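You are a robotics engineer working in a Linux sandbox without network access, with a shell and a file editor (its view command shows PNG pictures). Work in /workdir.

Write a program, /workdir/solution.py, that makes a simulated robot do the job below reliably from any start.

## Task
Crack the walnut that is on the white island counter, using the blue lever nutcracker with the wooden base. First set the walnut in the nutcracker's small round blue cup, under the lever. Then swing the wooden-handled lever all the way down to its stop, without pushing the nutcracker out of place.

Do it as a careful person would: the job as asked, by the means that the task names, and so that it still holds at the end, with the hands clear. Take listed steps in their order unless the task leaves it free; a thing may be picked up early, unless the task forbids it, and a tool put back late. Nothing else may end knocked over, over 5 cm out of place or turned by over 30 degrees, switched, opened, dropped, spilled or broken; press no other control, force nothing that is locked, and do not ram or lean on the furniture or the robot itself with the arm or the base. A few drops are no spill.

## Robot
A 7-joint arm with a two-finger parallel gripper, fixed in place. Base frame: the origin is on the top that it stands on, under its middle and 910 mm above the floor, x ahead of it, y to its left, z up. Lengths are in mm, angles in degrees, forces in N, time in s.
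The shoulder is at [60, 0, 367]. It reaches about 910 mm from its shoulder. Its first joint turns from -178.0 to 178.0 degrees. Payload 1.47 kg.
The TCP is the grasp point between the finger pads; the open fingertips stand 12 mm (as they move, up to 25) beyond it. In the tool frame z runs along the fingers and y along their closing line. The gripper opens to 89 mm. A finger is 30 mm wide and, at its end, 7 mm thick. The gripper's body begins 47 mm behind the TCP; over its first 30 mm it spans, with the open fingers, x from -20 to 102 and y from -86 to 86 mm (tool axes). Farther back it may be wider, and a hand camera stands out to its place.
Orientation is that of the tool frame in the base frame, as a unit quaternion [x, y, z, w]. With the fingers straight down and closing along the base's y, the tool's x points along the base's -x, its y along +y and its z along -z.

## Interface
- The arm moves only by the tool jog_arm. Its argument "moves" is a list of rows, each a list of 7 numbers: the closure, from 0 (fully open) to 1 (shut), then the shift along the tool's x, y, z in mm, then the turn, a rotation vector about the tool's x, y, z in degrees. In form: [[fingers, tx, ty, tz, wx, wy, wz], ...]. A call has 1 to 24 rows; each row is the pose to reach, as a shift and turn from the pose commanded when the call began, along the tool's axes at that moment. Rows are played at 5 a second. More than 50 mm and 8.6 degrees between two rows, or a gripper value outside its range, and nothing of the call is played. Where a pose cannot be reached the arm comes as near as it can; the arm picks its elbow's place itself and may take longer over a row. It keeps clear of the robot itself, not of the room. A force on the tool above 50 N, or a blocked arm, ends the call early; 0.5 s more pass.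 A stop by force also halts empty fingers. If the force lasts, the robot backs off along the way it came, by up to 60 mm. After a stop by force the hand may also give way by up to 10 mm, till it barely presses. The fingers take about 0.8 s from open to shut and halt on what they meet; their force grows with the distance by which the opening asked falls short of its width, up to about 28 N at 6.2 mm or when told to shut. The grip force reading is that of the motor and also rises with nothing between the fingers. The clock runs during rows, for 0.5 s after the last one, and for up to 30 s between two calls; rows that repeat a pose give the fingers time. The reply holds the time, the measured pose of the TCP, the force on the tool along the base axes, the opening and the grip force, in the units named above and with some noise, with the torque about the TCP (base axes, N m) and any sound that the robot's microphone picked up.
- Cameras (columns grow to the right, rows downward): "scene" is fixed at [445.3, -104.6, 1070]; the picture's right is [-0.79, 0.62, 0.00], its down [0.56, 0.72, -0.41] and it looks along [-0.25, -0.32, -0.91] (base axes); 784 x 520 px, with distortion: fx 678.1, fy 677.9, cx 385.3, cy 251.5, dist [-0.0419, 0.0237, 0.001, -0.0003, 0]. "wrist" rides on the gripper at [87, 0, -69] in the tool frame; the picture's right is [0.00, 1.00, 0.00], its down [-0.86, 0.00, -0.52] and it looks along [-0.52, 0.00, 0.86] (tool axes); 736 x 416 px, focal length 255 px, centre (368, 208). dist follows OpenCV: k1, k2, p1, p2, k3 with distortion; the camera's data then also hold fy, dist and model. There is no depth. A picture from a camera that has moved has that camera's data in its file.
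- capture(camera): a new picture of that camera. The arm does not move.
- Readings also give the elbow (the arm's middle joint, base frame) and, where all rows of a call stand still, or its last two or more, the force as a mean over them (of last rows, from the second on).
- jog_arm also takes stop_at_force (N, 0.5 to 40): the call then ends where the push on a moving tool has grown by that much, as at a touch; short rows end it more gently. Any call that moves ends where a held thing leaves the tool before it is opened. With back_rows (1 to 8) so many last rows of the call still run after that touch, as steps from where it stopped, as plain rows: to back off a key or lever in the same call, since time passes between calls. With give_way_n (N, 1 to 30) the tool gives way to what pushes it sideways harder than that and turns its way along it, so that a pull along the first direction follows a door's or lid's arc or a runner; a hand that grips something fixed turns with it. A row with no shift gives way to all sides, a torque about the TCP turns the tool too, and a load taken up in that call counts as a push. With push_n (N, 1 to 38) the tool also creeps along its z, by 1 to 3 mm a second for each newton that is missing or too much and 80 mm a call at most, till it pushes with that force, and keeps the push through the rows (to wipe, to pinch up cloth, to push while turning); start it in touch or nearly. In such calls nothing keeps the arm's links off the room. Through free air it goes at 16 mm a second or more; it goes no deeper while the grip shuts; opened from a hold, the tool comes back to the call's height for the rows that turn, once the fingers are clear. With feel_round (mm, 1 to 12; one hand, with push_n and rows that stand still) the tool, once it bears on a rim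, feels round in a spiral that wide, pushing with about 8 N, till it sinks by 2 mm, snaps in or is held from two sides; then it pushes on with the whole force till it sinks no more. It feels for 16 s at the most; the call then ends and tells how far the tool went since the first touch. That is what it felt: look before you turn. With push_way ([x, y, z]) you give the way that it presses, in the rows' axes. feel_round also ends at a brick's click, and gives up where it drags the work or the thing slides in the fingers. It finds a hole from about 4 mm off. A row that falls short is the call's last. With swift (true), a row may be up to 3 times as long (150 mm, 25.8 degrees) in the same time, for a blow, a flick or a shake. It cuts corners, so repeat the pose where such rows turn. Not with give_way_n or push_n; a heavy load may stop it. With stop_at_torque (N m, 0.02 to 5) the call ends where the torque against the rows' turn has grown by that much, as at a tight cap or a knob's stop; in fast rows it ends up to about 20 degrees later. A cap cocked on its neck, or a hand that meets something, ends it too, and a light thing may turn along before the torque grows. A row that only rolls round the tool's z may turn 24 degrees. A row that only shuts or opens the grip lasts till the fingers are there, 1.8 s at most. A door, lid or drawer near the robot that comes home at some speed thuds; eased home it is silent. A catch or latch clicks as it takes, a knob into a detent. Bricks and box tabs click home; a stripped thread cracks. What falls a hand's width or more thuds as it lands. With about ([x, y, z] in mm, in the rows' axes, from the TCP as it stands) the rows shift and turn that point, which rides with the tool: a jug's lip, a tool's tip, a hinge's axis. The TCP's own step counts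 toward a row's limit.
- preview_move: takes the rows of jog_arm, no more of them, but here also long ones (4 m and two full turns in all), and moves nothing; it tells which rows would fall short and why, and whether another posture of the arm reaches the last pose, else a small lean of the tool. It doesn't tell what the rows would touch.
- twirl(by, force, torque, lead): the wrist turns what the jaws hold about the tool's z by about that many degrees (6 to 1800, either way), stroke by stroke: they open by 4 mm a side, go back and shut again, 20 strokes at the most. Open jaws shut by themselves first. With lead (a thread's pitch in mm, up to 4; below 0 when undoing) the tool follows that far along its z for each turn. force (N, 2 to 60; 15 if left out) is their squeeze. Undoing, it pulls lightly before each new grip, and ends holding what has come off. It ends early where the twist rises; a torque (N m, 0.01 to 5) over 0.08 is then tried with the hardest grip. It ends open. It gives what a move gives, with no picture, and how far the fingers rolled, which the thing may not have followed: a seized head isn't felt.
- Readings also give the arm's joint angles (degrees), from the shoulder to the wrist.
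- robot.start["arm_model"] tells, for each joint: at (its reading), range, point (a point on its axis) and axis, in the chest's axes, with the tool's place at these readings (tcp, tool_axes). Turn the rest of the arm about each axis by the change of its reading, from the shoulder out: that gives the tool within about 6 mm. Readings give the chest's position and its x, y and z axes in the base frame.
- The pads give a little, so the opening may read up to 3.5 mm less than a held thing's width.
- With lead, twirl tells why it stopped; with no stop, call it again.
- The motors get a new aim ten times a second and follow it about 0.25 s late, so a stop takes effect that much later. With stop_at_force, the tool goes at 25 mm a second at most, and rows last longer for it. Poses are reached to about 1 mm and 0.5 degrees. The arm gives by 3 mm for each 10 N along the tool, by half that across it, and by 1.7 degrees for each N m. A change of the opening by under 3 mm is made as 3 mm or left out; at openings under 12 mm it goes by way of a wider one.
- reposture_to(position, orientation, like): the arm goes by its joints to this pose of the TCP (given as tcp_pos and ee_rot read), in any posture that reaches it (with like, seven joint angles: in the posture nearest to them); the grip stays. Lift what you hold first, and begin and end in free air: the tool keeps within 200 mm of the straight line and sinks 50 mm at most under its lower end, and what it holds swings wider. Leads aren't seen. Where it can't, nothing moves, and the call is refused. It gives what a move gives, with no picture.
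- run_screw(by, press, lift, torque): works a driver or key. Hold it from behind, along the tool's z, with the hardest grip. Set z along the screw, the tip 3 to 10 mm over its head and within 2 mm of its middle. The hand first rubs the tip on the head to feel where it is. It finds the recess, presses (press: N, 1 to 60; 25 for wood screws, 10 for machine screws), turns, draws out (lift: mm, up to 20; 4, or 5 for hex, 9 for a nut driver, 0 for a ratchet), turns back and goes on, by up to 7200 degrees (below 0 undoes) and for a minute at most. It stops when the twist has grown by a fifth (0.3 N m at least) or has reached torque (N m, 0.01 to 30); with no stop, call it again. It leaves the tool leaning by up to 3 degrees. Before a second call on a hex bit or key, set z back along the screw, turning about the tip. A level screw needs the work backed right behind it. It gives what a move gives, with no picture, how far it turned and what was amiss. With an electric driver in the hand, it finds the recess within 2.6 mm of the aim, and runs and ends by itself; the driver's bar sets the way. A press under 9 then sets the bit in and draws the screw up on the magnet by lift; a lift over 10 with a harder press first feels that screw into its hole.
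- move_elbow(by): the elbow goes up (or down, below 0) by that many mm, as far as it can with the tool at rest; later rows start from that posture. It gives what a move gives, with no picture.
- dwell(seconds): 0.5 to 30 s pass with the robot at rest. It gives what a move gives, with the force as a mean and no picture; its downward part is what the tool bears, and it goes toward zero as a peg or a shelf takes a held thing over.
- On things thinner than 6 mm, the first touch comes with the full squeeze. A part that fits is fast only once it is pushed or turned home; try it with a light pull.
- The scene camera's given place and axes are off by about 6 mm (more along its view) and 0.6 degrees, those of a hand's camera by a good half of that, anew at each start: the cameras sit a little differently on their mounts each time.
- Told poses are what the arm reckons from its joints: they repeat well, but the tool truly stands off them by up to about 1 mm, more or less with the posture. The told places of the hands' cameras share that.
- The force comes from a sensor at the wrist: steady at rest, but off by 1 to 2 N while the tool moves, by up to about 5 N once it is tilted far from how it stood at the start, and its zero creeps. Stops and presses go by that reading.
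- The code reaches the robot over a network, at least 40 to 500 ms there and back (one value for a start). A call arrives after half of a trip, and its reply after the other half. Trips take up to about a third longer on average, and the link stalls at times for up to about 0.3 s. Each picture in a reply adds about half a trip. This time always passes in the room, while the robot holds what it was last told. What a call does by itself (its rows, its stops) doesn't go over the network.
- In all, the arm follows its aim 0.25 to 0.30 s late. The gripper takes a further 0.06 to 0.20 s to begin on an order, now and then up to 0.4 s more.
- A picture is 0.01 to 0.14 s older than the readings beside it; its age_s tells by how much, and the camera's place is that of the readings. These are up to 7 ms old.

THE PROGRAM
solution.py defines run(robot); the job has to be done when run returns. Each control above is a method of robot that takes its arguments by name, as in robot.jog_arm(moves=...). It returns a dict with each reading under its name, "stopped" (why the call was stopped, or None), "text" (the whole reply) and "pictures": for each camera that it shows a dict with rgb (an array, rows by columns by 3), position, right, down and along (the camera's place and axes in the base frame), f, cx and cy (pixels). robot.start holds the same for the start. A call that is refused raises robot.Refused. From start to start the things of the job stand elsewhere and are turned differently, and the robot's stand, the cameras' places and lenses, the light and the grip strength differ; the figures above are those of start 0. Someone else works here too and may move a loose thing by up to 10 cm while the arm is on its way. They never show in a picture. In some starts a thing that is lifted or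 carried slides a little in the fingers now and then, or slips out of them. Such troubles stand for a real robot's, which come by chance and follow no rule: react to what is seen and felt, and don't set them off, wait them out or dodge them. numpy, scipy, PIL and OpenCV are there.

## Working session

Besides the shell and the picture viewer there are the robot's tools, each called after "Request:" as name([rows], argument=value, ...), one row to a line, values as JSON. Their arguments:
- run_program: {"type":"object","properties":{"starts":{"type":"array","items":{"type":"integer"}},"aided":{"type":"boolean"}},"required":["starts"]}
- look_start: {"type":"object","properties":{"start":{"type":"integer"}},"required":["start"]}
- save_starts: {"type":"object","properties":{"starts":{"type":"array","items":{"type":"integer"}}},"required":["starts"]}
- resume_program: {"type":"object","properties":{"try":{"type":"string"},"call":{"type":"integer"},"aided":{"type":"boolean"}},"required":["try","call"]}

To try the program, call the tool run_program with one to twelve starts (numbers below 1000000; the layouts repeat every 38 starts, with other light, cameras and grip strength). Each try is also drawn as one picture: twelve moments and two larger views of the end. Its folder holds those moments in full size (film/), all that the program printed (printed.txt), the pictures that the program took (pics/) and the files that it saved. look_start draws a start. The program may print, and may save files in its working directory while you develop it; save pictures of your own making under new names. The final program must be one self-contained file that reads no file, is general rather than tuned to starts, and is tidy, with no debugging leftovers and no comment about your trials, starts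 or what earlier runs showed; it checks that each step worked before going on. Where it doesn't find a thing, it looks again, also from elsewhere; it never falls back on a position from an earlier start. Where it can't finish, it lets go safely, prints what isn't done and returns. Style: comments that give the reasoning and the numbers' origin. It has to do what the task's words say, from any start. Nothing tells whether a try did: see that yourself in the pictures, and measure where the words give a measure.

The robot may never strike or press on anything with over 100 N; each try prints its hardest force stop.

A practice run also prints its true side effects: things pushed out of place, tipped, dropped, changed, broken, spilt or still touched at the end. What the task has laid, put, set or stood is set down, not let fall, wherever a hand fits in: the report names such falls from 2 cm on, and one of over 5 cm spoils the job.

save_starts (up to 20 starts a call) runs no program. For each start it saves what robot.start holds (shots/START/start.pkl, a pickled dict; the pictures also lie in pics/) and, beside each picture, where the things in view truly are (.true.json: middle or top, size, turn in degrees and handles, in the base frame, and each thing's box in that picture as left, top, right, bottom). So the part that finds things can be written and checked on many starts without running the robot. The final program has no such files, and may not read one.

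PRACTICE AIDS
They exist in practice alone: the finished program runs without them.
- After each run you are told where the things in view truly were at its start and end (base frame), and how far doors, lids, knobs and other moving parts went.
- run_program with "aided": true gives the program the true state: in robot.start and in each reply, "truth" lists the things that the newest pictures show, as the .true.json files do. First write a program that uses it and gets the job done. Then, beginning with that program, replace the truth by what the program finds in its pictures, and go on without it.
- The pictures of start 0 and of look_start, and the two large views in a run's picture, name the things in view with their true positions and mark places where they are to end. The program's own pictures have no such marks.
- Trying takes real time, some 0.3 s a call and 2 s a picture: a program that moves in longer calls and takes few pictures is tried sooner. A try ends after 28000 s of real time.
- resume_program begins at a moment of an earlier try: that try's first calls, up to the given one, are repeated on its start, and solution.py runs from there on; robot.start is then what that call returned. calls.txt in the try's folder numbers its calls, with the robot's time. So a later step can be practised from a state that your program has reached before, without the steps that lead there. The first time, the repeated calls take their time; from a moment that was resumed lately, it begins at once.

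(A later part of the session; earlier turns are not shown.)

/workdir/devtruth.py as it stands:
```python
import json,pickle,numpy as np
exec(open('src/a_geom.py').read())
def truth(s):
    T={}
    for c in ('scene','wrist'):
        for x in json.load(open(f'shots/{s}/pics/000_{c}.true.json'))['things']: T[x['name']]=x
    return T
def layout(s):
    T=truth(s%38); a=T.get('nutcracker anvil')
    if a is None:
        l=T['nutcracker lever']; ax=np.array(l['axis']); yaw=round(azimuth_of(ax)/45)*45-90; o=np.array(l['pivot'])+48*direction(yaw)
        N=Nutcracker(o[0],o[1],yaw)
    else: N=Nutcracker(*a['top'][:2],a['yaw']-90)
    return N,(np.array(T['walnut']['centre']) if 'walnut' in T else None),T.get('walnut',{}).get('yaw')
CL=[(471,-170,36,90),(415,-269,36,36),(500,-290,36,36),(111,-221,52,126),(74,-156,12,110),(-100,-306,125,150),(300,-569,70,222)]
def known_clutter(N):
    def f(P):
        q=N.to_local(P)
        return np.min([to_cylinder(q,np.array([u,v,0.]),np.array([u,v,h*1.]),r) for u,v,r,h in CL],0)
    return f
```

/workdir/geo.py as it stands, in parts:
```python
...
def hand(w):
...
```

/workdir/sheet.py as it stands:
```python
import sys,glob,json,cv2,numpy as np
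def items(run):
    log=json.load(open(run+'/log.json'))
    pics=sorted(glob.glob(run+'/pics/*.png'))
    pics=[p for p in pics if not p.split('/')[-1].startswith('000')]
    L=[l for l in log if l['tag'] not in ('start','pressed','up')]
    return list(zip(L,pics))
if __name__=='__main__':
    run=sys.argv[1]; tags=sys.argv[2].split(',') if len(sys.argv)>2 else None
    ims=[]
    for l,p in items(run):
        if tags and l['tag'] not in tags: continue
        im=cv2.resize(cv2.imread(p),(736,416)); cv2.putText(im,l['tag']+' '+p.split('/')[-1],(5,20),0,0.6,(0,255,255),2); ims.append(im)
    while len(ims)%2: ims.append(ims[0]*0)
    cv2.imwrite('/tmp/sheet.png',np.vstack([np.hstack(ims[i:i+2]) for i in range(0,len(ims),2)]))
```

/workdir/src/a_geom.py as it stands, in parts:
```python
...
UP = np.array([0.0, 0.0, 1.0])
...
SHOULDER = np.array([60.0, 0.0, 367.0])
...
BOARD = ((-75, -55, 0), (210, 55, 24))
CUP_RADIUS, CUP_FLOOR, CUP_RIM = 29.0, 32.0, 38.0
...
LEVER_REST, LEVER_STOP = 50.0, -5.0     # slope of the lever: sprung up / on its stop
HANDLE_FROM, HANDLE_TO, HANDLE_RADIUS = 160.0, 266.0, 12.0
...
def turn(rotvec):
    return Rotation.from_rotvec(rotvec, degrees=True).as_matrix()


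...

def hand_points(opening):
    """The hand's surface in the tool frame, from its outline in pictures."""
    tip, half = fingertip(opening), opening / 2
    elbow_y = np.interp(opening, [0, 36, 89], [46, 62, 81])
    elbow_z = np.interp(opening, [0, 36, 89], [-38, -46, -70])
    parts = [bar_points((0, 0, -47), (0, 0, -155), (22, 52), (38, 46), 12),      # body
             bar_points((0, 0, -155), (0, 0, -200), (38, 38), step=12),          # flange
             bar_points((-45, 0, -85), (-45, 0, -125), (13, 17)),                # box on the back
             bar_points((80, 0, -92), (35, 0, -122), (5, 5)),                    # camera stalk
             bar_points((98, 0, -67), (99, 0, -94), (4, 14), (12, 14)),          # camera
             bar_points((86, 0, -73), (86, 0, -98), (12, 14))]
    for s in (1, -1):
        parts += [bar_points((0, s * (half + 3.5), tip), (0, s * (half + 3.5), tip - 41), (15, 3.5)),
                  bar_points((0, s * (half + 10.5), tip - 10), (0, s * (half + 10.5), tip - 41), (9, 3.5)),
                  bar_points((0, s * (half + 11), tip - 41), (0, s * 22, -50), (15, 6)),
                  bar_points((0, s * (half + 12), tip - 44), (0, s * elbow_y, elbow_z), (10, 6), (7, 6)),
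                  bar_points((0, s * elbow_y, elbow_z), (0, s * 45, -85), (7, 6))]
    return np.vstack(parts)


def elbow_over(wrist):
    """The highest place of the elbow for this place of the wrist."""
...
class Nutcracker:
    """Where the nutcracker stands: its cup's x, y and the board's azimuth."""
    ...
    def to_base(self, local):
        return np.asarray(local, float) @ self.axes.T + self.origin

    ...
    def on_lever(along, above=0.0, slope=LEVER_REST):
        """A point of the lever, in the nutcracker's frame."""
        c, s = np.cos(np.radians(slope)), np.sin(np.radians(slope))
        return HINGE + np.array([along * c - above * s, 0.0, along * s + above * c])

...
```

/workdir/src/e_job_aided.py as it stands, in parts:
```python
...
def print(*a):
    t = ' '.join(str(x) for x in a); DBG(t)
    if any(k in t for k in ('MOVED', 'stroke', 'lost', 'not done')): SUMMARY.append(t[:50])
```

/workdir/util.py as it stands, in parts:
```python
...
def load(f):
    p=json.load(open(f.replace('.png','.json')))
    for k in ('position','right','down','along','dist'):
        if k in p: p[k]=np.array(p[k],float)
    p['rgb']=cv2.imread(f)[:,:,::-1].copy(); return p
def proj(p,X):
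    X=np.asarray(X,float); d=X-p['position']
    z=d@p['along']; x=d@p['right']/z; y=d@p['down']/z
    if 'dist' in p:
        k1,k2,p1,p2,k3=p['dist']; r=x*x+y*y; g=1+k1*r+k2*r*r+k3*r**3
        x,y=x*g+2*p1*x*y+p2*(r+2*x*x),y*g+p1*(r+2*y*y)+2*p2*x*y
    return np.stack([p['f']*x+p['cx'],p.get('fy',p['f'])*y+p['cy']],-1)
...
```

```bash
cd /workdir; cat > data.py <<'EOF'
import glob,json,numpy as np
from util import load
from sheet import items
RUNS=[r for r in sorted(glob.glob('runs/01[2-9]_*')) if glob.glob(r+'/log.json')]
def frames(run,tags=None):
    out=[]
    for l,p in items(run):
        if tags is None or any(l['tag'].startswith(t) for t in tags):
            out.append((l,load(p)))
    return out
EOF
cat > t10.py <<'EOF'
from data import *
from devtruth import *
from util import proj
S={k:[] for k in ('white','board','handle','cup','rod','nut','orange','floor','canister')}
for run in RUNS:
    s=int(run.split('start')[1]); N,_,_=layout(s)
    for l,p in frames(run,['survey','scene']):
        rgb=p['rgb'].astype(np.float32)+8; g=rgb.mean(2)
        sel=g>np.percentile(g,70); white=np.median(rgb[sel],0); L=np.log(rgb/white)
        S['white'].append(np.r_[np.log(white[0]/white[2]),np.log(white[0]/white[1]),white.mean()/100])
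        pts=dict(board=N.to_base([170,20,24]),handle=N.to_base(N.on_lever(200)),cup=N.to_base([5,0,32]),rod=N.to_base(N.on_lever(120)),nut=np.array(l['T']['walnut']['centre']) if 'walnut' in l['T'] else None,orange=N.to_base([415,-269,20]),floor=N.to_base([250,450,0]),canister=N.to_base([300,-569,20]))
        for k,X in pts.items():
            if X is None: continue
            u,v=proj(p,X).round().astype(int)
            if 3<u<L.shape[1]-3 and 3<v<(240 if 'dist' not in p else 515):
                c=L[v-2:v+3,u-2:u+3].mean((0,1)); S[k].append([c[0]-c[2],c[0]-c[1],c.mean()])
for k,v in S.items():
    print(k,len(v),*[np.percentile(np.array(v)[:,i],[2,10,50,90,98]).round(2) for i in range(3)])
EOF
python3 t10.py
```

```text
white 204 [0.01 0.03 0.07 0.1  0.15] [-0.01  0.    0.03  0.05  0.07] [2.04 2.13 2.31 2.47 2.57]
board 204 [0.18 0.2  0.24 0.29 0.32] [0.07 0.08 0.09 0.11 0.13] [-0.33 -0.27 -0.19 -0.15 -0.12]
handle 123 [0.31 0.35 0.49 0.61 0.65] [0.1  0.13 0.18 0.24 0.27] [-0.84 -0.74 -0.5  -0.29 -0.22]
cup 147 [-0.52 -0.47 -0.38 -0.27 -0.22] [-0.22 -0.2  -0.15 -0.1  -0.08] [-1.03 -0.93 -0.78 -0.68 -0.61]
rod 145 [-0.41 -0.36 -0.26 -0.07  0.28] [-0.17 -0.15 -0.09 -0.01  0.13] [-1.26 -1.13 -0.89 -0.59 -0.33]
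nut 92 [0.3  0.39 0.49 0.64 0.69] [0.11 0.14 0.18 0.24 0.28] [-0.79 -0.67 -0.44 -0.31 -0.26]
orange 89 [0.35 0.38 0.48 0.94 1.09] [0.13 0.14 0.17 0.3  0.37] [-0.54 -0.44 -0.18 -0.12 -0.1 ]
floor 127 [-0.05 -0.04  0.23  0.45  0.5 ] [-0.02 -0.01  0.18  0.33  0.36] [-1.39 -1.28 -0.54 -0.35 -0.11]
canister 83 [-0.19 -0.16 -0.01  0.09  0.11] [-0.05 -0.04  0.01  0.03  0.05] [-1.07 -1.   -0.82 -0.06  0.01]
```

```bash
cd /workdir; cat > src/c_vision.py <<'EOF'


# ---------------------------------------------------------------------------
# Pictures
#
# Colours are judged by "warmth", log(red / blue) less that of the white counter,
# which cancels the light's strength and cast.  The nutcracker's blue has -0.4, its
# board +0.25, its handle and the walnut +0.5.
# ---------------------------------------------------------------------------

def ramp(value, zero, one):
    return np.clip((value - zero) / (one - zero), 0, 1)


def circle(middle, radius, count=24):
    a = np.linspace(0, 2 * np.pi, count, endpoint=False)
    return np.asarray(middle, float) + radius * np.column_stack([np.cos(a), np.sin(a), 0 * a])


class View:
    """One picture with its camera.  `hand` is (TCP, tool axes, opening) for the wrist camera."""

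    def __init__(self, picture, hand=None):
        self.picture, self.hand = picture, hand
        self.mount(np.zeros(6))
        colour = np.log(np.asarray(picture["rgb"], np.float32) + 8)     # 8 keeps the dark parts' grain small
        grey = colour.mean(2)
        colour -= np.median(colour[grey >= np.percentile(grey, 70)], axis=0)
        self.light = colour.mean(2)
        self.warmth = cv2.GaussianBlur(colour[..., 0] - colour[..., 2], (0, 0), 0.7)
        self.hidden = np.zeros(grey.shape, np.uint8)
        if hand:
            for part in hand_parts(hand[2]):
                points = part @ hand[1].T + hand[0]
                points = points[(points - self.position) @ self.axes[2] > 15]
                if len(points) and part[:, 0].max() < 70:           # not the camera itself
                    cv2.fillConvexPoly(self.hidden, cv2.convexHull(self.project(points).astype(np.int32)), 1)
            self.hidden = cv2.dilate(self.hidden, np.ones((15, 15), np.uint8))

    def mount(self, error):
        """Shift (mm) and turn (degrees) the camera from its told place, along its own axes."""
        told = np.array([self.picture[name] for name in ("right", "down", "along")], float)
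        self.position = np.array(self.picture["position"], float) + error[:3] @ told
        self.axes = turn(error[3:]).T @ told

    def project(self, points):
        p, q = self.picture, (points - self.position) @ self.axes.T
        x, y = np.moveaxis(q[..., :2] / np.maximum(q[..., 2:], 1), -1, 0)
        if p.get("dist") is not None:
            k1, k2, p1, p2, k3 = p["dist"]
            r = np.minimum(x * x + y * y, 1)
            gain = 1 + r * (k1 + r * (k2 + r * k3))
            x, y = x * gain + 2 * p1 * x * y + p2 * (r + 2 * x * x), y * gain + p1 * (r + 2 * y * y) + 2 * p2 * x * y
        return np.stack([p["cx"] + p["f"] * x, p["cy"] + p.get("fy", p["f"]) * y], axis=-1)

    def read(self, image, pixels):
        """The image at these pixels; NaN where they are outside or behind the hand."""
        where = np.moveaxis(pixels, -1, 0)[::-1]
        return ndimage.map_coordinates(np.where(self.hidden, np.nan, image), where, order=1, cval=np.nan)

    def at(self, image, points):
        return self.read(image, self.project(points))

    def outline(self, points, sign, reach):
        """Edge marks round a convex thing that is warmer (sign 1) or colder (-1) than what
        is behind it, within `reach` mm of where it is expected.  Returns outward normals
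        and how far along them the marks lie."""
        offset = points - self.position
        if (offset @ self.axes[2]).min() < 30:
            return np.zeros((0, 2)), np.zeros(0)
        span = max(3.0, reach * self.picture["f"] / (offset.mean(0) @ self.axes[2]))
        hull = cv2.convexHull(self.project(points).astype(np.float32))[:, 0]
        sides = np.roll(hull, -1, axis=0) - hull
        ends = np.cumsum(np.linalg.norm(sides, axis=1))
        walk = np.linspace(0, ends[-1], 48, endpoint=False)
        k = np.searchsorted(ends, walk)
        along = sides[k] / np.linalg.norm(sides[k], axis=1, keepdims=True)
        spots, normals = hull[k] + sides[k] - (ends[k] - walk)[:, None] * along, along[:, ::-1] * [1, -1]
        steps = np.arange(-span - 1.5, span + 1.6, 0.25)
        profile = sign * self.read(self.warmth, spots[:, None] + steps[:, None] * normals[:, None])
        drop = np.nan_to_num(profile[:, :-12] - profile[:, 12:], nan=np.inf)        # over 3 pixels
        best = drop.argmax(1)
        good = (0.08 < drop.max(1)) & (drop.max(1) < np.inf) & (0 < best) & (best < drop.shape[1] - 1)
        return normals[good], ((normals * spots).sum(1) + steps[best + 6])[good]

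    def misfit(self, points, marks):
        """How far (pixels) the outline of these points lies outside the marks."""
        normals, distances = marks
        return (normals @ self.project(points).T).max(1, initial=-np.inf) - distances


def mean_seen(values, axis, least=1):
    """Mean of the values that are not NaN; NaN where there are fewer than `least`."""
    count = np.isfinite(values).sum(axis)
    return np.where(count >= least, np.nansum(values, axis) / np.maximum(count, 1), np.nan)


def counter_grid(step, reach=850.0):
    """Points of the counter's plane within the arm's reach."""
    x, y = np.meshgrid(*[np.arange(-reach, reach, step)] * 2, indexing="ij")
    return np.stack([x + SHOULDER[0], y, 0 * x], axis=-1)


# ---------------------------------------------------------------------------
# Finding the nutcracker
# ---------------------------------------------------------------------------

def spot_nutcracker(views):
    """Try every blue spot as the cup, with the board every way round; None if nothing fits."""
    blue = [ramp(view.warmth, -0.05, -0.2) for view in views]
    wood = [ramp(view.warmth, 0.08, 0.16) * ramp(view.light, -1.2, -0.8) for view in views]
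    plain = [ramp(np.abs(view.warmth), 0.16, 0.08) for view in views]

    def share(images, points):
        seen = np.array([view.at(image, points) for view, image in zip(views, images)])
        return mean_seen(mean_seen(seen, 0), -1, points.shape[-2] // 3)

    cups = counter_grid(6).reshape(-1, 3)
    cups = cups[share(blue, cups[:, None] + CUP_FLOOR * UP) > 0.6]
    cup, around = circle(CUP_RIM * UP, 15, 6), circle(BOARD[1][2] * UP, 46, 12)
    fit = np.nan_to_num(share(blue, cups[:, None] + cup) * np.minimum(share(wood, cups[:, None] + around), 0.6))
    options = [Nutcracker(x, y, yaw) for x, y, _ in cups[np.argsort(-fit)[:60]] for yaw in range(0, 360, 4)]
    if not options:
        return None
    lever = Nutcracker.on_lever
    parts = [(blue, cup), (blue, [lever(d) for d in range(0, 140, 20)]),
             (wood, [(u, v, 24) for u in range(50, 205, 30) for v in (-44, 0, 44)]),
             (wood, [lever(d) for d in range(175, 260, 20)]),
             (plain, [(u, v, 8) for u in range(50, 205, 50) for v in (-72, 72)] + [(230, -30, 8), (230, 30, 8)])]
    shares = np.array([share(images, np.array([o.to_base(part) for o in options])) for images, part in parts])
    scores = np.nan_to_num(shares, nan=0.6).prod(0)         # a part out of view counts as a middling match
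    DBG('spot', scores.max().round(2), shares[:, scores.argmax()].round(2))
    return options[scores.argmax()] if scores.max() > 0.3 else None


def fit_nutcracker(views, guess):
    """Fit the outlines of board, cup and handle in wrist pictures.  The camera's error on its
    mount is the same in all of them, so it is fitted too.  Returns the nutcracker (None if
    the outlines do not match) and that error."""
    ring = np.column_stack([0 * circle(UP, 1)[:, 0], circle(UP, HANDLE_RADIUS)[:, :2]]) @ turn([0, LEVER_REST, 0])
    parts = [(1, np.array(list(itertools.product(*zip(*BOARD))), float)),
             (-1, np.vstack([circle(z * UP, CUP_RADIUS, 48) for z in (BOARD[1][2], CUP_RIM)])),
             (1, np.vstack([ring + Nutcracker.on_lever(d) for d in (HANDLE_FROM, HANDLE_TO)]))]
    spread = np.array([2, 2, 3, 0.25, 0.25, 0.25])      # of the mount, from the data sheet
    state = np.concatenate([guess.place, np.zeros(6)])

    def pairs(state):
        cracker = Nutcracker(*state[:3])
        for view in views:
            view.mount(state[3:])
            for sign, part in parts:
                yield view, sign, cracker.to_base(part)

    def misfits(state):
        return np.concatenate([view.misfit(part, m) for (view, _, part), m in zip(pairs(state), marks)]
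                              + [3 * state[3:] / spread])       # neighbouring marks err alike, hence the 3

    for reach in (14, 8, 4, 4):
        marks = [view.outline(part, sign, reach) for view, sign, part in pairs(state)]
        state = least_squares(misfits, state, loss="soft_l1", f_scale=0.7, diff_step=None).x
    close = np.abs(misfits(state)[:-6]) < 1.5
    DBG('fit', state.round(2), len(close), close.mean().round(2))
    return (Nutcracker(*state[:3]) if close.sum() >= 100 and close.mean() > 0.5 else None), state[3:]
EOF
python3 - <<'EOF'
s=open('src/a_geom.py').read()
s=s.replace('''def hand_points(opening):
    """The hand's surface in the tool frame, from its outline in pictures."""''','''def hand_parts(opening):
    """Surface points of the hand's parts in the tool frame, from its outline in pictures."""''')
s=s.replace('''    return np.vstack(parts)


def elbow_over''','''    return parts


def hand_points(opening):
    return np.vstack(hand_parts(opening))


def elbow_over''')
open('src/a_geom.py','w').write(s)
EOF
cat > vis.py <<'EOF'
from data import *
from devtruth import *
import sys,time
VERB=[False]
def DBG(*a):
    if VERB[0]: print(*a)
exec(open('src/c_vision.py').read())
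def mk(l,p):
    if 'dist' in p: return View(p)
    return View(p,(np.array(l['tcp']),Rotation.from_quat(l['rot']).as_matrix(),l['width']))
def sno(run): return int(run.split('start')[1])
def true_cracker(fr):
    for l,p in fr[::-1]:
        a=l['T'].get('nutcracker anvil')
        if a: return Nutcracker(*a['top'][:2],a['yaw']-90)
EOF
cat > t11.py <<'EOF'
from vis import *
VERB[0]=True
run='runs/019_start21'; fr=frames(run); N=true_cracker(fr)
V=[mk(l,p) for l,p in fr if l['tag'].startswith('survey')]
t=time.time(); g=spot_nutcracker(V); print(g.place,N.place,time.time()-t)
t=time.time(); c,m=fit_nutcracker(V,g); print(time.time()-t)
ims=[]
for v in [V[0],V[4]]+[mk(l,p) for l,p in fr if l['tag'] in('look40','gate60')]:
    im=v.picture['rgb'][:,:,::-1].copy(); im[v.hidden>0]=im[v.hidden>0]//2+np.array([0,100,0],np.uint8); ims.append(im)
cv2.imwrite('/tmp/sheet.png',np.vstack([np.hstack(ims[:2]),np.hstack(ims[2:4])]))
EOF
python3 t11.py
```

```text
spot 0.86 [1.   0.9  0.96 1.   1.  ]
[  32. -646.   88.] [  30. -650.   90.] 0.28513360023498535
fit [ 2.920e+01 -6.607e+02  8.811e+01 -1.190e+00 -5.380e+00 -1.605e+01
 -3.700e-01  5.100e-01  1.000e-02] 413 0.7
1.1952478885650635
```

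View /tmp/sheet.png

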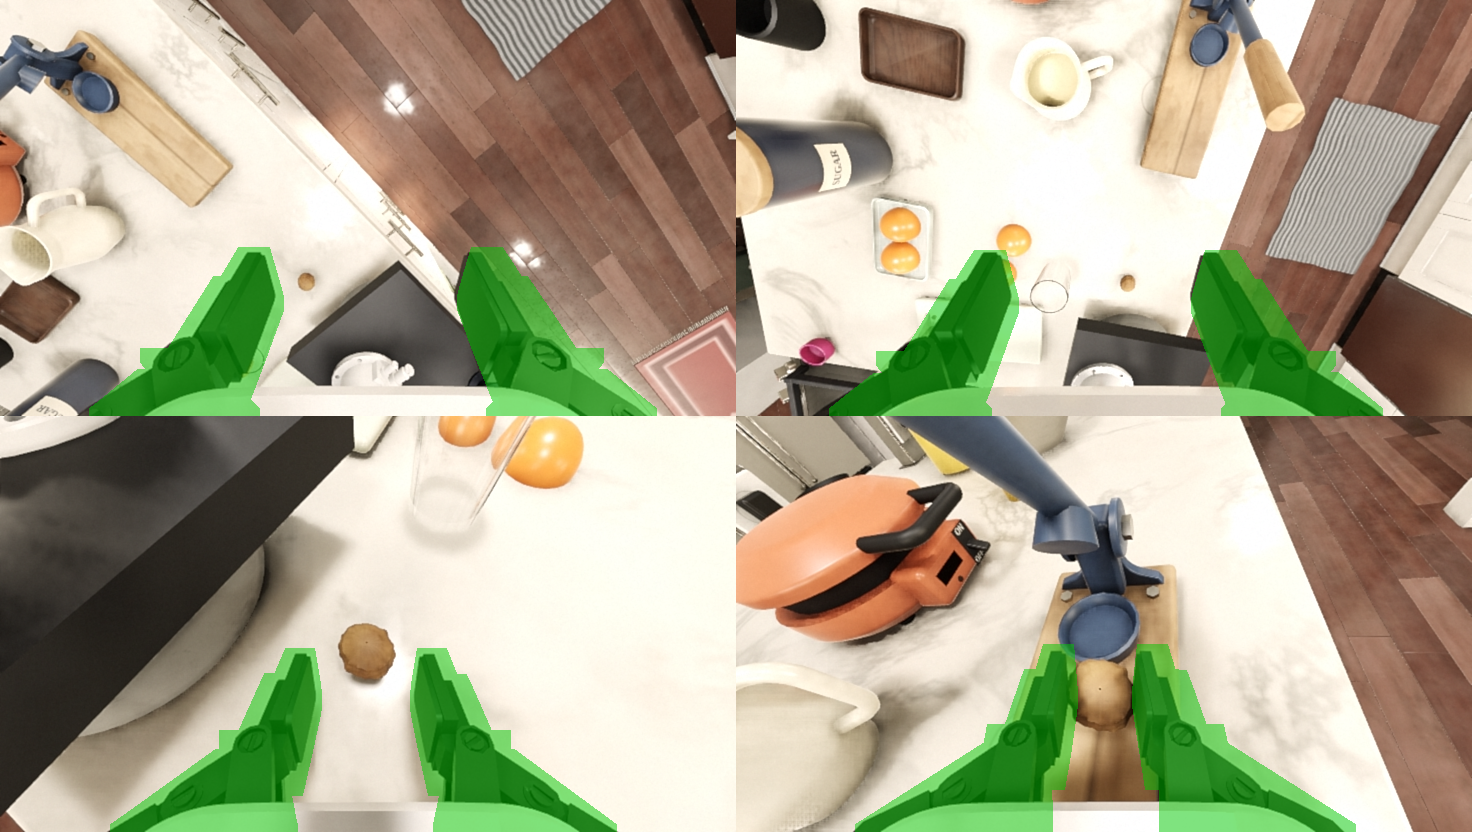

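```bash
cd /workdir; python3 - <<'EOF'
s=open('src/c_vision.py').read()
s=s.replace("""            self.hidden = cv2.dilate(self.hidden, np.ones((15, 15), np.uint8))
""","""            self.hidden = cv2.dilate(self.hidden, np.ones((15, 15), np.uint8))
            self.hidden[int(0.9 * len(grey)):] = 1                  # the gripper's body
""")
open('src/c_vision.py','w').write(s)
EOF
cat > t12.py <<'EOF'
from vis import *
np.set_printoptions(suppress=True,linewidth=160,precision=2)
runs=[r for r in RUNS if r[5:8] in('015','019','018')]
D=[]
for run in runs:
    fr=frames(run,['survey','gate130','over','after','placed']); N=true_cracker(fr)
    D.append((N,[mk(l,p) for l,p in fr],[l['tag'] for l,p in fr]))
names='u0 u1 v top bev cupr cuprb rim hfrom hto r0 r1 above slope cupu'.split()
g0=np.array([-75,210,55,24,2,29,29,38,160,266,12,12,0,50,0.])
def parts(g):
    u0,u1,v,top,bev,cr,crb,rim,hf,ht,r0,r1,ab,sl,cu=g
    ring=lambda r:np.column_stack([np.zeros(24),circle(UP,r)[:,:2]])@turn([0,sl,0])
    B=[(a,b,z) for a in(u0,u1) for b in(-v,v) for z in (2,top-bev)]+[(a,b,top) for a in(u0+bev,u1-bev) for b in(-v+bev,v-bev)]
    return [(1,np.array(B,float)),(-1,np.vstack([circle([cu,0,top],crb,48),circle([cu,0,rim],cr,48)])),(1,np.vstack([ring(r0)+Nutcracker.on_lever(hf,ab,sl),ring(r1)+Nutcracker.on_lever(ht,ab,sl)]))]
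spread=np.array([2,2,3,.25,.25,.25]); M=np.zeros((len(D),6)); g=g0.copy()
def res(i,g,m,marks):
    N,V,_=D[i]; P=parts(g); out=[]
    for v,mm in zip(V,marks):
        v.mount(m); out+=[v.misfit(N.to_base(p),k) for (s,p),k in zip(P,mm)]
    return np.concatenate(out+[2*m/spread])
for it,reach in enumerate((10,8,5,4,4)):
    marks=[]
    for i,(N,V,_) in enumerate(D):
        for v in V: v.mount(M[i])
        marks.append([[v.outline(N.to_base(p),s,reach) for s,p in parts(g)] for v in V])
    for sub in range(3):
        H=np.zeros((len(g)+6*len(D),)*2); b=np.zeros(len(H))
        for i in range(len(D)):
            r=res(i,g,M[i],marks[i]); x=np.r_[g,M[i]]
            J=np.array([(res(i,(x+e)[:len(g)],(x+e)[len(g):],marks[i])-r)/0.01 for e in np.eye(len(x))*0.01]).T
            w=1/(1+(r/1.0)**2); w[-6:]=1; idx=np.r_[np.arange(len(g)),len(g)+6*i+np.arange(6)]
            H[np.ix_(idx,idx)]+=J.T@(J*w[:,None]); b[idx]+=J.T@(w*r)
        d=-np.linalg.solve(H+np.eye(len(H))*0.5,b); g+=d[:len(g)]; M+=d[len(g):].reshape(-1,6)
    print(dict(zip(names,g.round(1).tolist())),flush=True)
print(M.mean(0),M.std(0)); print(M)
pickle.dump(dict(zip(runs,M)),open('/tmp/mounts.pkl','wb'))
st={}
for i,(N,V,T) in enumerate(D):
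    for v,t,mm in zip(V,T,marks[i]):
        v.mount(M[i])
        for k,((s,p),m) in enumerate(zip(parts(g),mm)): st.setdefault((t[:6],k),[]).extend(v.misfit(N.to_base(p),m))
for k,v in st.items():
    if len(v): print(k,len(v),np.percentile(v,[10,25,50,75,90]))
EOF
timeout 570 python3 t12.py
```

```text
{'u0': -73.6, 'u1': 209.0, 'v': 54.0, 'top': 27.6, 'bev': 7.1, 'cupr': 28.5, 'cuprb': 27.2, 'rim': 38.6, 'hfrom': 158.4, 'hto': 264.1, 'r0': 11.9, 'r1': 12.0, 'above': -2.1, 'slope': 50.3, 'cupu': -0.0}
{'u0': -73.4, 'u1': 209.0, 'v': 54.1, 'top': 27.8, 'bev': 6.5, 'cupr': 28.9, 'cuprb': 27.1, 'rim': 38.6, 'hfrom': 157.6, 'hto': 264.1, 'r0': 11.7, 'r1': 12.4, 'above': -1.3, 'slope': 50.2, 'cupu': -0.1}
{'u0': -73.3, 'u1': 209.0, 'v': 54.1, 'top': 27.9, 'bev': 6.5, 'cupr': 29.0, 'cuprb': 27.2, 'rim': 38.7, 'hfrom': 157.1, 'hto': 264.0, 'r0': 11.5, 'r1': 12.7, 'above': -0.6, 'slope': 50.1, 'cupu': -0.1}
{'u0': -73.2, 'u1': 209.0, 'v': 54.1, 'top': 28.0, 'bev': 6.4, 'cupr': 29.0, 'cuprb': 27.3, 'rim': 38.7, 'hfrom': 157.1, 'hto': 263.9, 'r0': 11.4, 'r1': 12.8, 'above': -0.1, 'slope': 49.9, 'cupu': -0.1}
{'u0': -73.3, 'u1': 209.0, 'v': 54.2, 'top': 28.0, 'bev': 6.6, 'cupr': 29.0, 'cuprb': 27.3, 'rim': 38.7, 'hfrom': 157.2, 'hto': 263.7, 'r0': 11.5, 'r1': 12.9, 'above': -0.1, 'slope': 49.9, 'cupu': -0.1}
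[-0.37  0.22 -1.77 -0.22  0.06 -0.04] [1.84 2.75 4.54 0.25 0.2  0.24]
[[  0.22   0.35   0.78  -0.02   0.48  -0.08]
 [ -2.33   3.16  -3.27  -0.58  -0.03   0.04]
 [  2.7   -0.87  -4.74   0.11   0.36  -0.13]
 [ -1.11  -0.9   -2.41   0.08  -0.29  -0.27]
 [  0.38   0.4   -5.63  -0.6   -0.1   -0.26]
 [  0.57  -3.92  -4.34   0.05  -0.26   0.13]
 [ -3.76  -2.05  -4.5   -0.38   0.49  -0.16]
 [ -0.28  -1.85   5.95  -0.15   0.04   0.24]
 [  0.46   4.29  -2.63  -0.34  -0.06   0.23]
 [ -0.98   4.71  -1.07  -0.18  -0.2    0.04]
 [ -0.7   -6.84  -1.95  -0.53   0.31  -0.  ]
 [  3.83   0.7   -6.2    0.13   0.08   0.27]
 [  1.8   -0.79   3.69  -0.25  -0.01   0.49]
 [ -0.65  -1.45   2.1   -0.16   0.08  -0.28]
 [ -1.78   4.22  -6.1   -0.79   0.11   0.08]
 [  1.67   0.04  -6.84  -0.34   0.29  -0.01]
 [ -1.83   2.31  -4.76  -0.08  -0.09  -0.1 ]
 [  1.73  -1.52   6.11  -0.18   0.02   0.21]
 [ -0.62  -1.19  -3.8   -0.53   0.01  -0.33]
 [ -2.97   2.79 -11.04  -0.01  -0.02  -0.11]
 [ -0.49   2.74   6.67   0.02  -0.01  -0.13]
 [ -2.56   2.16   0.88  -0.18   0.18  -0.08]
 [ -1.94  -1.52   2.46  -0.23   0.11  -0.63]]
('survey', 0) 4881 [-0.5  -0.24  0.04  0.48  0.76]
('survey', 1) 4182 [-0.49 -0.2   0.24  0.7   1.01]
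('survey', 2) 2938 [-0.9  -0.4   0.21  0.9   1.78]
('gate13', 0) 325 [-0.98 -0.63 -0.26  0.16  0.56]
('gate13', 1) 1047 [-1.52 -0.95 -0.35  0.26  1.2 ]
('placed', 0) 147 [-1.33 -0.72 -0.38  0.16  1.77]
('placed', 1) 926 [-2.33 -1.26 -0.44  0.33  2.13]
('over', 0) 833 [-1.14 -0.58 -0.01  0.59  1.1 ]
('over', 1) 871 [-1.14 -0.57 -0.01  0.68  1.28]
('over', 2) 844 [-1.61 -0.52  0.4   1.53  2.62]
('after', 0) 727 [-1.01 -0.72 -0.26  0.29  0.96]
('after', 1) 888 [-0.91 -0.59 -0.14  0.41  1.63]
('after', 2) 744 [-3.53 -1.11 -0.26  0.34  1.02]
```

```bash
cd /workdir && ls && cat mk.sh && wc -l src/* && cat src/a_geom.py src/dbg.py src/b_arm.py
```

```text
base.py
data.py
devtruth.py
geo.py
kin.py
mk.sh
pics
runs
sheet.py
shots
solution.py
src
srch.py
start0
t1.py
t10.py
t11.py
t12.py
t2.py
t3.py
t4.py
t5.py
t6.py
t7.py
t8.py
t9.py
tab.py
util.py
vis.py
#!/bin/bash
cd /workdir
if [ "$1" = aided ]; then cat src/a_geom.py src/dbg.py src/b_arm.py src/d_plan.py src/e_job_aided.py > solution.py
else cat src/a_geom.py src/dbg.py src/b_arm.py src/c_vision.py src/d_plan.py src/e_job.py > solution.py; fi
python3 -c "import solution"
  246 src/a_geom.py
   85 src/b_arm.py
  164 src/c_vision.py
   93 src/d_plan.py
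    5 src/dbg.py
  154 src/e_job_aided.py
  747 total
import functools
import itertools

import cv2
import numpy as np
from scipy import ndimage
from scipy.optimize import least_squares
from scipy.spatial.transform import Rotation

UP = np.array([0.0, 0.0, 1.0])

# ---------------------------------------------------------------------------
# Sizes (mm, degrees, N)
# ---------------------------------------------------------------------------

# The robot, from its data sheet; its stand measured in pictures.
SHOULDER = np.array([60.0, 0.0, 367.0])
UPPER_ARM, FOREARM = 298.0, 351.0
WRIST_BACK = 247.0              # TCP to the last bending joint, along the tool
WRIST_OFFSET = 76.0             # ... and across it, on the shoulder's side
FULL_OPENING = 88.8
STAND_PLATE = ((-136, -131, 68), (136, 230, 101))   # overhangs a round foot
STAND_FOOT_RADIUS = 116.0

# The walnut is 38 x 33 x 30 and rests on its flattest side.
NUT_HALF_HEIGHT = 15.0
NUT_RADIUS = 17.0

# The nutcracker, measured in side and top views.  Its frame has the origin on
# the counter under the cup, x along the board away from the hinge, z up.
BOARD = ((-75, -55, 0), (210, 55, 24))
CUP_RADIUS, CUP_FLOOR, CUP_RIM = 29.0, 32.0, 38.0
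HINGE = np.array([-48.0, 0.0, 82.0])
LEVER_REST, LEVER_STOP = 50.0, -5.0     # slope of the lever: sprung up / on its stop
HANDLE_FROM, HANDLE_TO, HANDLE_RADIUS = 160.0, 266.0, 12.0

# Where the walnut's middle sits in the hand (tool frame): 8 mm inside the pads'
# tip and lower edge, so that the leaning fingers clear the counter and the rim.
GRIP = np.array([-7.0, 0.0, 15.5])
PICK_OPENING = 52.0             # 7 mm to spare on each side of the walnut's length


class Unfinished(Exception):
    """The job cannot be carried on; the message says what is not done."""


# ---------------------------------------------------------------------------
# Poses.  A pose is the array [x, y, z of the TCP, heading, lean, roll].  Headings
# are not wrapped, so a path between two poses also says which way the hand turns.
# ---------------------------------------------------------------------------

def direction(azimuth):
    a = np.radians(azimuth)
    return np.array([np.cos(a), np.sin(a), 0.0])


def azimuth_of(v):
    return np.degrees(np.arctan2(v[1], v[0]))


def wrap(angle):
    return (angle + 180.0) % 360.0 - 180.0


def turn(rotvec):
    return Rotation.from_rotvec(rotvec, degrees=True).as_matrix()


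def attitude(heading, lean=0.0, roll=0.0):
    """Tool axes with the camera towards `heading`.  A positive lean swings the
    fingers towards the heading too, which brings the camera on top."""
    ahead, t = direction(heading), np.radians(lean)
    x = ahead * np.cos(t) + UP * np.sin(t)
    z = ahead * np.sin(t) - UP * np.cos(t)
    return np.column_stack([x, np.cross(z, x), z]) @ turn([0, 0, roll])


def axes_of(pose):
    return attitude(*pose[3:])


def holding(point, heading, lean, roll=0.0, grip=GRIP):
    """The pose that puts the hand's point `grip` at `point`."""
    return np.array([*(point - attitude(heading, lean, roll) @ grip), heading, lean, roll])


def shifted(pose, by):
    return pose + np.concatenate([by, np.zeros(3)])


def backed_off(pose, by):
    return shifted(pose, -by * axes_of(pose)[:, 2])


def bearing(point):
    """The azimuth of a point about the arm's first joint."""
    return azimuth_of(point[:3] - SHOULDER)


def around_robot(azimuth, radius, height, turned=0.0, lean=0.0):
    """A pose whose camera faces away from the robot, or `turned` from there."""
    return np.array([*(SHOULDER * [1, 1, 0] + radius * direction(azimuth) + height * UP),
                     azimuth + turned, lean, 0.0])


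def sample_path(poses, step, angle):
    """Poses along a path, at most `step` mm and `angle` degrees apart."""
    path = []
    for a, b in zip(poses, poses[1:]):
        heading, lean, roll = np.abs(b - a)[3:]
        n = np.ceil(max(np.linalg.norm((b - a)[:3]) / step, np.hypot(heading + roll, lean) / angle, 1))
        path += [a + (b - a) * t for t in np.arange(1, n + 1) / n]
    return path


# ---------------------------------------------------------------------------
# Shapes, for keeping the hand clear of things
# ---------------------------------------------------------------------------

def to_box(points, low, high):
    d = np.maximum(np.array(low) - points, points - np.array(high))
    return np.linalg.norm(np.maximum(d, 0), axis=-1) + np.minimum(d.max(-1), 0)


def to_cylinder(points, a, b, radius):
    length = np.linalg.norm(b - a)
    axis = (b - a) / length
    t = (points - a) @ axis
    radial = np.linalg.norm(points - a - t[..., None] * axis, axis=-1) - radius
    axial = np.abs(t - length / 2) - length / 2
    return (np.hypot(np.maximum(radial, 0), np.maximum(axial, 0))
            + np.minimum(np.maximum(radial, axial), 0))


def bar_points(a, b, half_a, half_b=None, step=8.0):
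    """Surface points of a bar from a to b whose section is a rectangle in x, y."""
    a, b, half_a = np.array(a, float), np.array(b, float), np.array(half_a, float)
    half_b = half_a if half_b is None else np.array(half_b, float)
    points = []
    for t in np.linspace(0, 1, int(np.linalg.norm(b - a) / step) + 2):
        hx, hy = half_a + t * (half_b - half_a)
        x, y = np.meshgrid(np.linspace(-hx, hx, int(2 * hx / step) + 2),
                           np.linspace(-hy, hy, int(2 * hy / step) + 2))
        keep = (np.abs(x) == hx) | (np.abs(y) == hy) | (t == 0)
        points.append(np.column_stack([x[keep], y[keep], 0 * x[keep]]) + a + t * (b - a))
    return np.vstack(points)


def fingertip(opening):
    """How far the tips stand beyond the TCP: they ride on 55 mm links, 12 mm when open."""
    return np.sqrt(55.0 ** 2 - (opening / 2 - 8.7) ** 2) - 30.0


def hand_parts(opening):
    """Surface points of the hand's parts in the tool frame, from its outline in pictures."""
    tip, half = fingertip(opening), opening / 2
    elbow_y = np.interp(opening, [0, 36, 89], [46, 62, 81])
    elbow_z = np.interp(opening, [0, 36, 89], [-38, -46, -70])
    parts = [bar_points((0, 0, -47), (0, 0, -155), (22, 52), (38, 46), 12),      # body
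             bar_points((0, 0, -155), (0, 0, -200), (38, 38), step=12),          # flange
             bar_points((-45, 0, -85), (-45, 0, -125), (13, 17)),                # box on the back
             bar_points((80, 0, -92), (35, 0, -122), (5, 5)),                    # camera stalk
             bar_points((98, 0, -67), (99, 0, -94), (4, 14), (12, 14)),          # camera
             bar_points((86, 0, -73), (86, 0, -98), (12, 14))]
    for s in (1, -1):
        parts += [bar_points((0, s * (half + 3.5), tip), (0, s * (half + 3.5), tip - 41), (15, 3.5)),
                  bar_points((0, s * (half + 10.5), tip - 10), (0, s * (half + 10.5), tip - 41), (9, 3.5)),
                  bar_points((0, s * (half + 11), tip - 41), (0, s * 22, -50), (15, 6)),
                  bar_points((0, s * (half + 12), tip - 44), (0, s * elbow_y, elbow_z), (10, 6), (7, 6)),
                  bar_points((0, s * elbow_y, elbow_z), (0, s * 45, -85), (7, 6))]
    return parts


def hand_points(opening):
    return np.vstack(hand_parts(opening))


def elbow_over(wrist):
    """The highest place of the elbow for this place of the wrist."""
    span = np.linalg.norm(SHOULDER - wrist)
    bend = np.arccos(np.clip((FOREARM ** 2 + span ** 2 - UPPER_ARM ** 2) / (2 * FOREARM * span), -1, 1))
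    toward = (SHOULDER - wrist) / span
    outward = direction(bearing(wrist))
    above = outward * toward[2] - UP * (toward @ outward)
    return wrist + FOREARM * (toward * np.cos(bend) + above * np.sin(bend))


def wrist_joint(pose):
    """The last bending joint: it is set off from the tool's axis towards the elbow."""
    z = axes_of(pose)[:, 2]
    end = pose[:3] - z * WRIST_BACK
    offset = elbow_over(end + 40 * (UP - direction(bearing(end)))) - end
    offset -= z * (offset @ z)
    return end + offset / max(np.linalg.norm(offset), 1.0) * WRIST_OFFSET


def wrist_balls(pose):
    """Middles of balls of 55 mm that cover the wrist and the forearm's near half."""
    z, joint = axes_of(pose)[:, 2], wrist_joint(pose)
    forearm = elbow_over(joint) - joint
    return np.array([pose[:3] - z * 215, pose[:3] - z * WRIST_BACK] + [joint + t * forearm for t in (0, 0.2, 0.4)])


class Nutcracker:
    """Where the nutcracker stands: its cup's x, y and the board's azimuth."""

    def __init__(self, x, y, yaw):
        self.place = np.array([x, y, yaw], float)
        self.origin, self.yaw = np.array([x, y, 0.0]), yaw
        self.axes = turn([0, 0, yaw])
        self.facing = bearing(self.origin) + wrap(yaw + 180 - bearing(self.origin))     # heading into the cup

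    def to_base(self, local):
        return np.asarray(local, float) @ self.axes.T + self.origin

    def to_local(self, points):
        return (points - self.origin) @ self.axes

    @staticmethod
    def on_lever(along, above=0.0, slope=LEVER_REST):
        """A point of the lever, in the nutcracker's frame."""
        c, s = np.cos(np.radians(slope)), np.sin(np.radians(slope))
        return HINGE + np.array([along * c - above * s, 0.0, along * s + above * c])

    def distance(self, points):
        """From the nutcracker with its lever up.  Heights over board and cup count
        fourfold: they are known far better than where the nutcracker stands."""
        q, lever, side = self.to_local(points), self.on_lever, np.array([0.0, 27.0, 0.0])
        tall = np.array([1.0, 1.0, 4.0])
        return np.min([to_box(q * tall, BOARD[0] * tall, BOARD[1] * tall),
                       to_cylinder(q * tall, 0 * UP, CUP_RIM * tall * UP, CUP_RADIUS),
                       to_box(q, (-64, -16, 24), (-33, 16, 82)),                 # post
                       to_box(q, (-53, -45, 24), (-28, 45, 40)),                 # ribs and bolts
                       to_cylinder(q, HINGE - side, HINGE + side, 19),           # hinge
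                       to_cylinder(q, lever(48), lever(48, -20), 16),            # ram
                       to_cylinder(q, HINGE, lever(HANDLE_FROM), 8),
                       to_cylinder(q, lever(HANDLE_FROM), lever(HANDLE_TO), HANDLE_RADIUS)], axis=0)


def to_robot(points):
    """Distance from the robot's stand, base flange and column."""
    axis = SHOULDER * [1, 1, 0]
    return np.min([to_box(points, *STAND_PLATE),
                   to_cylinder(points, 0 * UP, 70 * UP, STAND_FOOT_RADIUS),
                   to_cylinder(points, axis + 100 * UP, axis + 115 * UP, 64),
                   to_cylinder(points, axis + 100 * UP, SHOULDER + 60 * UP, 52)], axis=0)


def DBG(*a):
    with open('dbg.txt', 'a') as f:
        f.write(' '.join(map(str, a)) + '\n')


# ---------------------------------------------------------------------------
# The arm
# ---------------------------------------------------------------------------

class Arm:
    """Moves the tool along paths given in the base frame."""

    MAX_ROWS = 24

    def __init__(self, robot):
        self.robot, self.reply = robot, robot.start
        self.opening = FULL_OPENING
        self.frame = self.measured()        # position and axes that the next rows count from
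        position, axes = self.frame
        self.pose = np.array([*position, bearing(position) + wrap(azimuth_of(axes[:, 0]) - bearing(position)), 0, 0])

    def measured(self):
        return np.array(self.reply["tcp_pos"], float), Rotation.from_quat(self.reply["ee_rot"]).as_matrix()

    def lag(self):
        """How far the TCP stands off its aim; this carries over to nearby poses."""
        return self.measured()[0] - self.frame[0]

    def width(self):
        return self.reply["gripper_width"]

    def rows(self, poses):
        position, axes = self.frame
        closure = float(np.clip(1 - self.opening / FULL_OPENING, 0, 1))
        return [[closure, *(axes.T @ (pose[:3] - position)).tolist(),
                 *Rotation.from_matrix(axes.T @ axes_of(pose)).as_rotvec(degrees=True).tolist()] for pose in poses]

    def can_follow(self, poses):
        """Whether joints and self-collision allow this path from where the arm is."""
        path = sample_path([self.pose, *poses], 40, 12)
        keep = np.unique(np.linspace(len(path) - 1, 0, self.MAX_ROWS).round().astype(int))
        try:
            answer = self.robot.preview_move(moves=self.rows([path[i] for i in keep]))
        except self.robot.Refused as e:
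            DBG('   refused', e)
            return False
        DBG('   preview', answer["text"][:130])
        return "fall short" not in answer["text"]

    def follow(self, poses, step=35.0, angle=7.0, loaded=False, **options):
        """Go through the poses; False if the move was stopped or fell short.
        `loaded` says that the tool pushes on something and so lags its aim."""
        path = sample_path([self.pose, *poses], step, angle)
        for i in range(0, len(path), self.MAX_ROWS):
            part = path[i:i + self.MAX_ROWS]
            self.reply = self.robot.jog_arm(moves=self.rows(part), **options)
            position, axes = self.measured()
            DBG('   at', position.round(1), (position - part[-1][:3]).round(1), part[-1][3:].round(), [round(j) for j in self.reply['joint angles']], 'E', round(self.reply['elbow'][2] - elbow_over(wrist_joint(part[-1]))[2]), self.reply['ft_force'], self.width(), (self.reply['stopped'] or '')[:70], self.reply.get('heard', ''))

            def apart(pose):        # a degree weighs as 2 mm; free moves end within 2 mm and 0.5 degrees
                return (np.linalg.norm(pose[:3] - position)
                        + 2 * np.degrees(Rotation.from_matrix(axes.T @ axes_of(pose)).magnitude()))

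            if self.reply["stopped"] or (apart(part[-1]) > 7 and not loaded):
                self.pose = np.array([*position, *min([self.pose, *part], key=apart)[3:]])
                self.frame = position, axes
                return False
            self.pose, self.frame = part[-1], (part[-1][:3], axes_of(part[-1]))
        return True

    def set_opening(self, opening):
        self.opening = opening
        self.reply = self.robot.jog_arm(moves=self.rows([self.pose] * 4))
        DBG('   grip', opening, self.width(), self.reply['ft_force'])

    def reposture(self, pose):
        """Go to a high, upright pose by the joints: elbow up, wrist joints mid-range."""
        like = [bearing(pose), -15, 0, 110, 0, 70, 0]
        try:
            self.reply = self.robot.reposture_to(position=pose[:3].tolist(), like=like,
                                                 orientation=Rotation.from_matrix(axes_of(pose)).as_quat().tolist())
        except self.robot.Refused as e:
            DBG('   refused', e)
            return False
        self.frame = self.measured()
        self.pose = np.array([*self.frame[0], *pose[3:]])
        DBG('   repost', self.pose, self.reply['joint angles'])
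        return not self.reply["stopped"]
```

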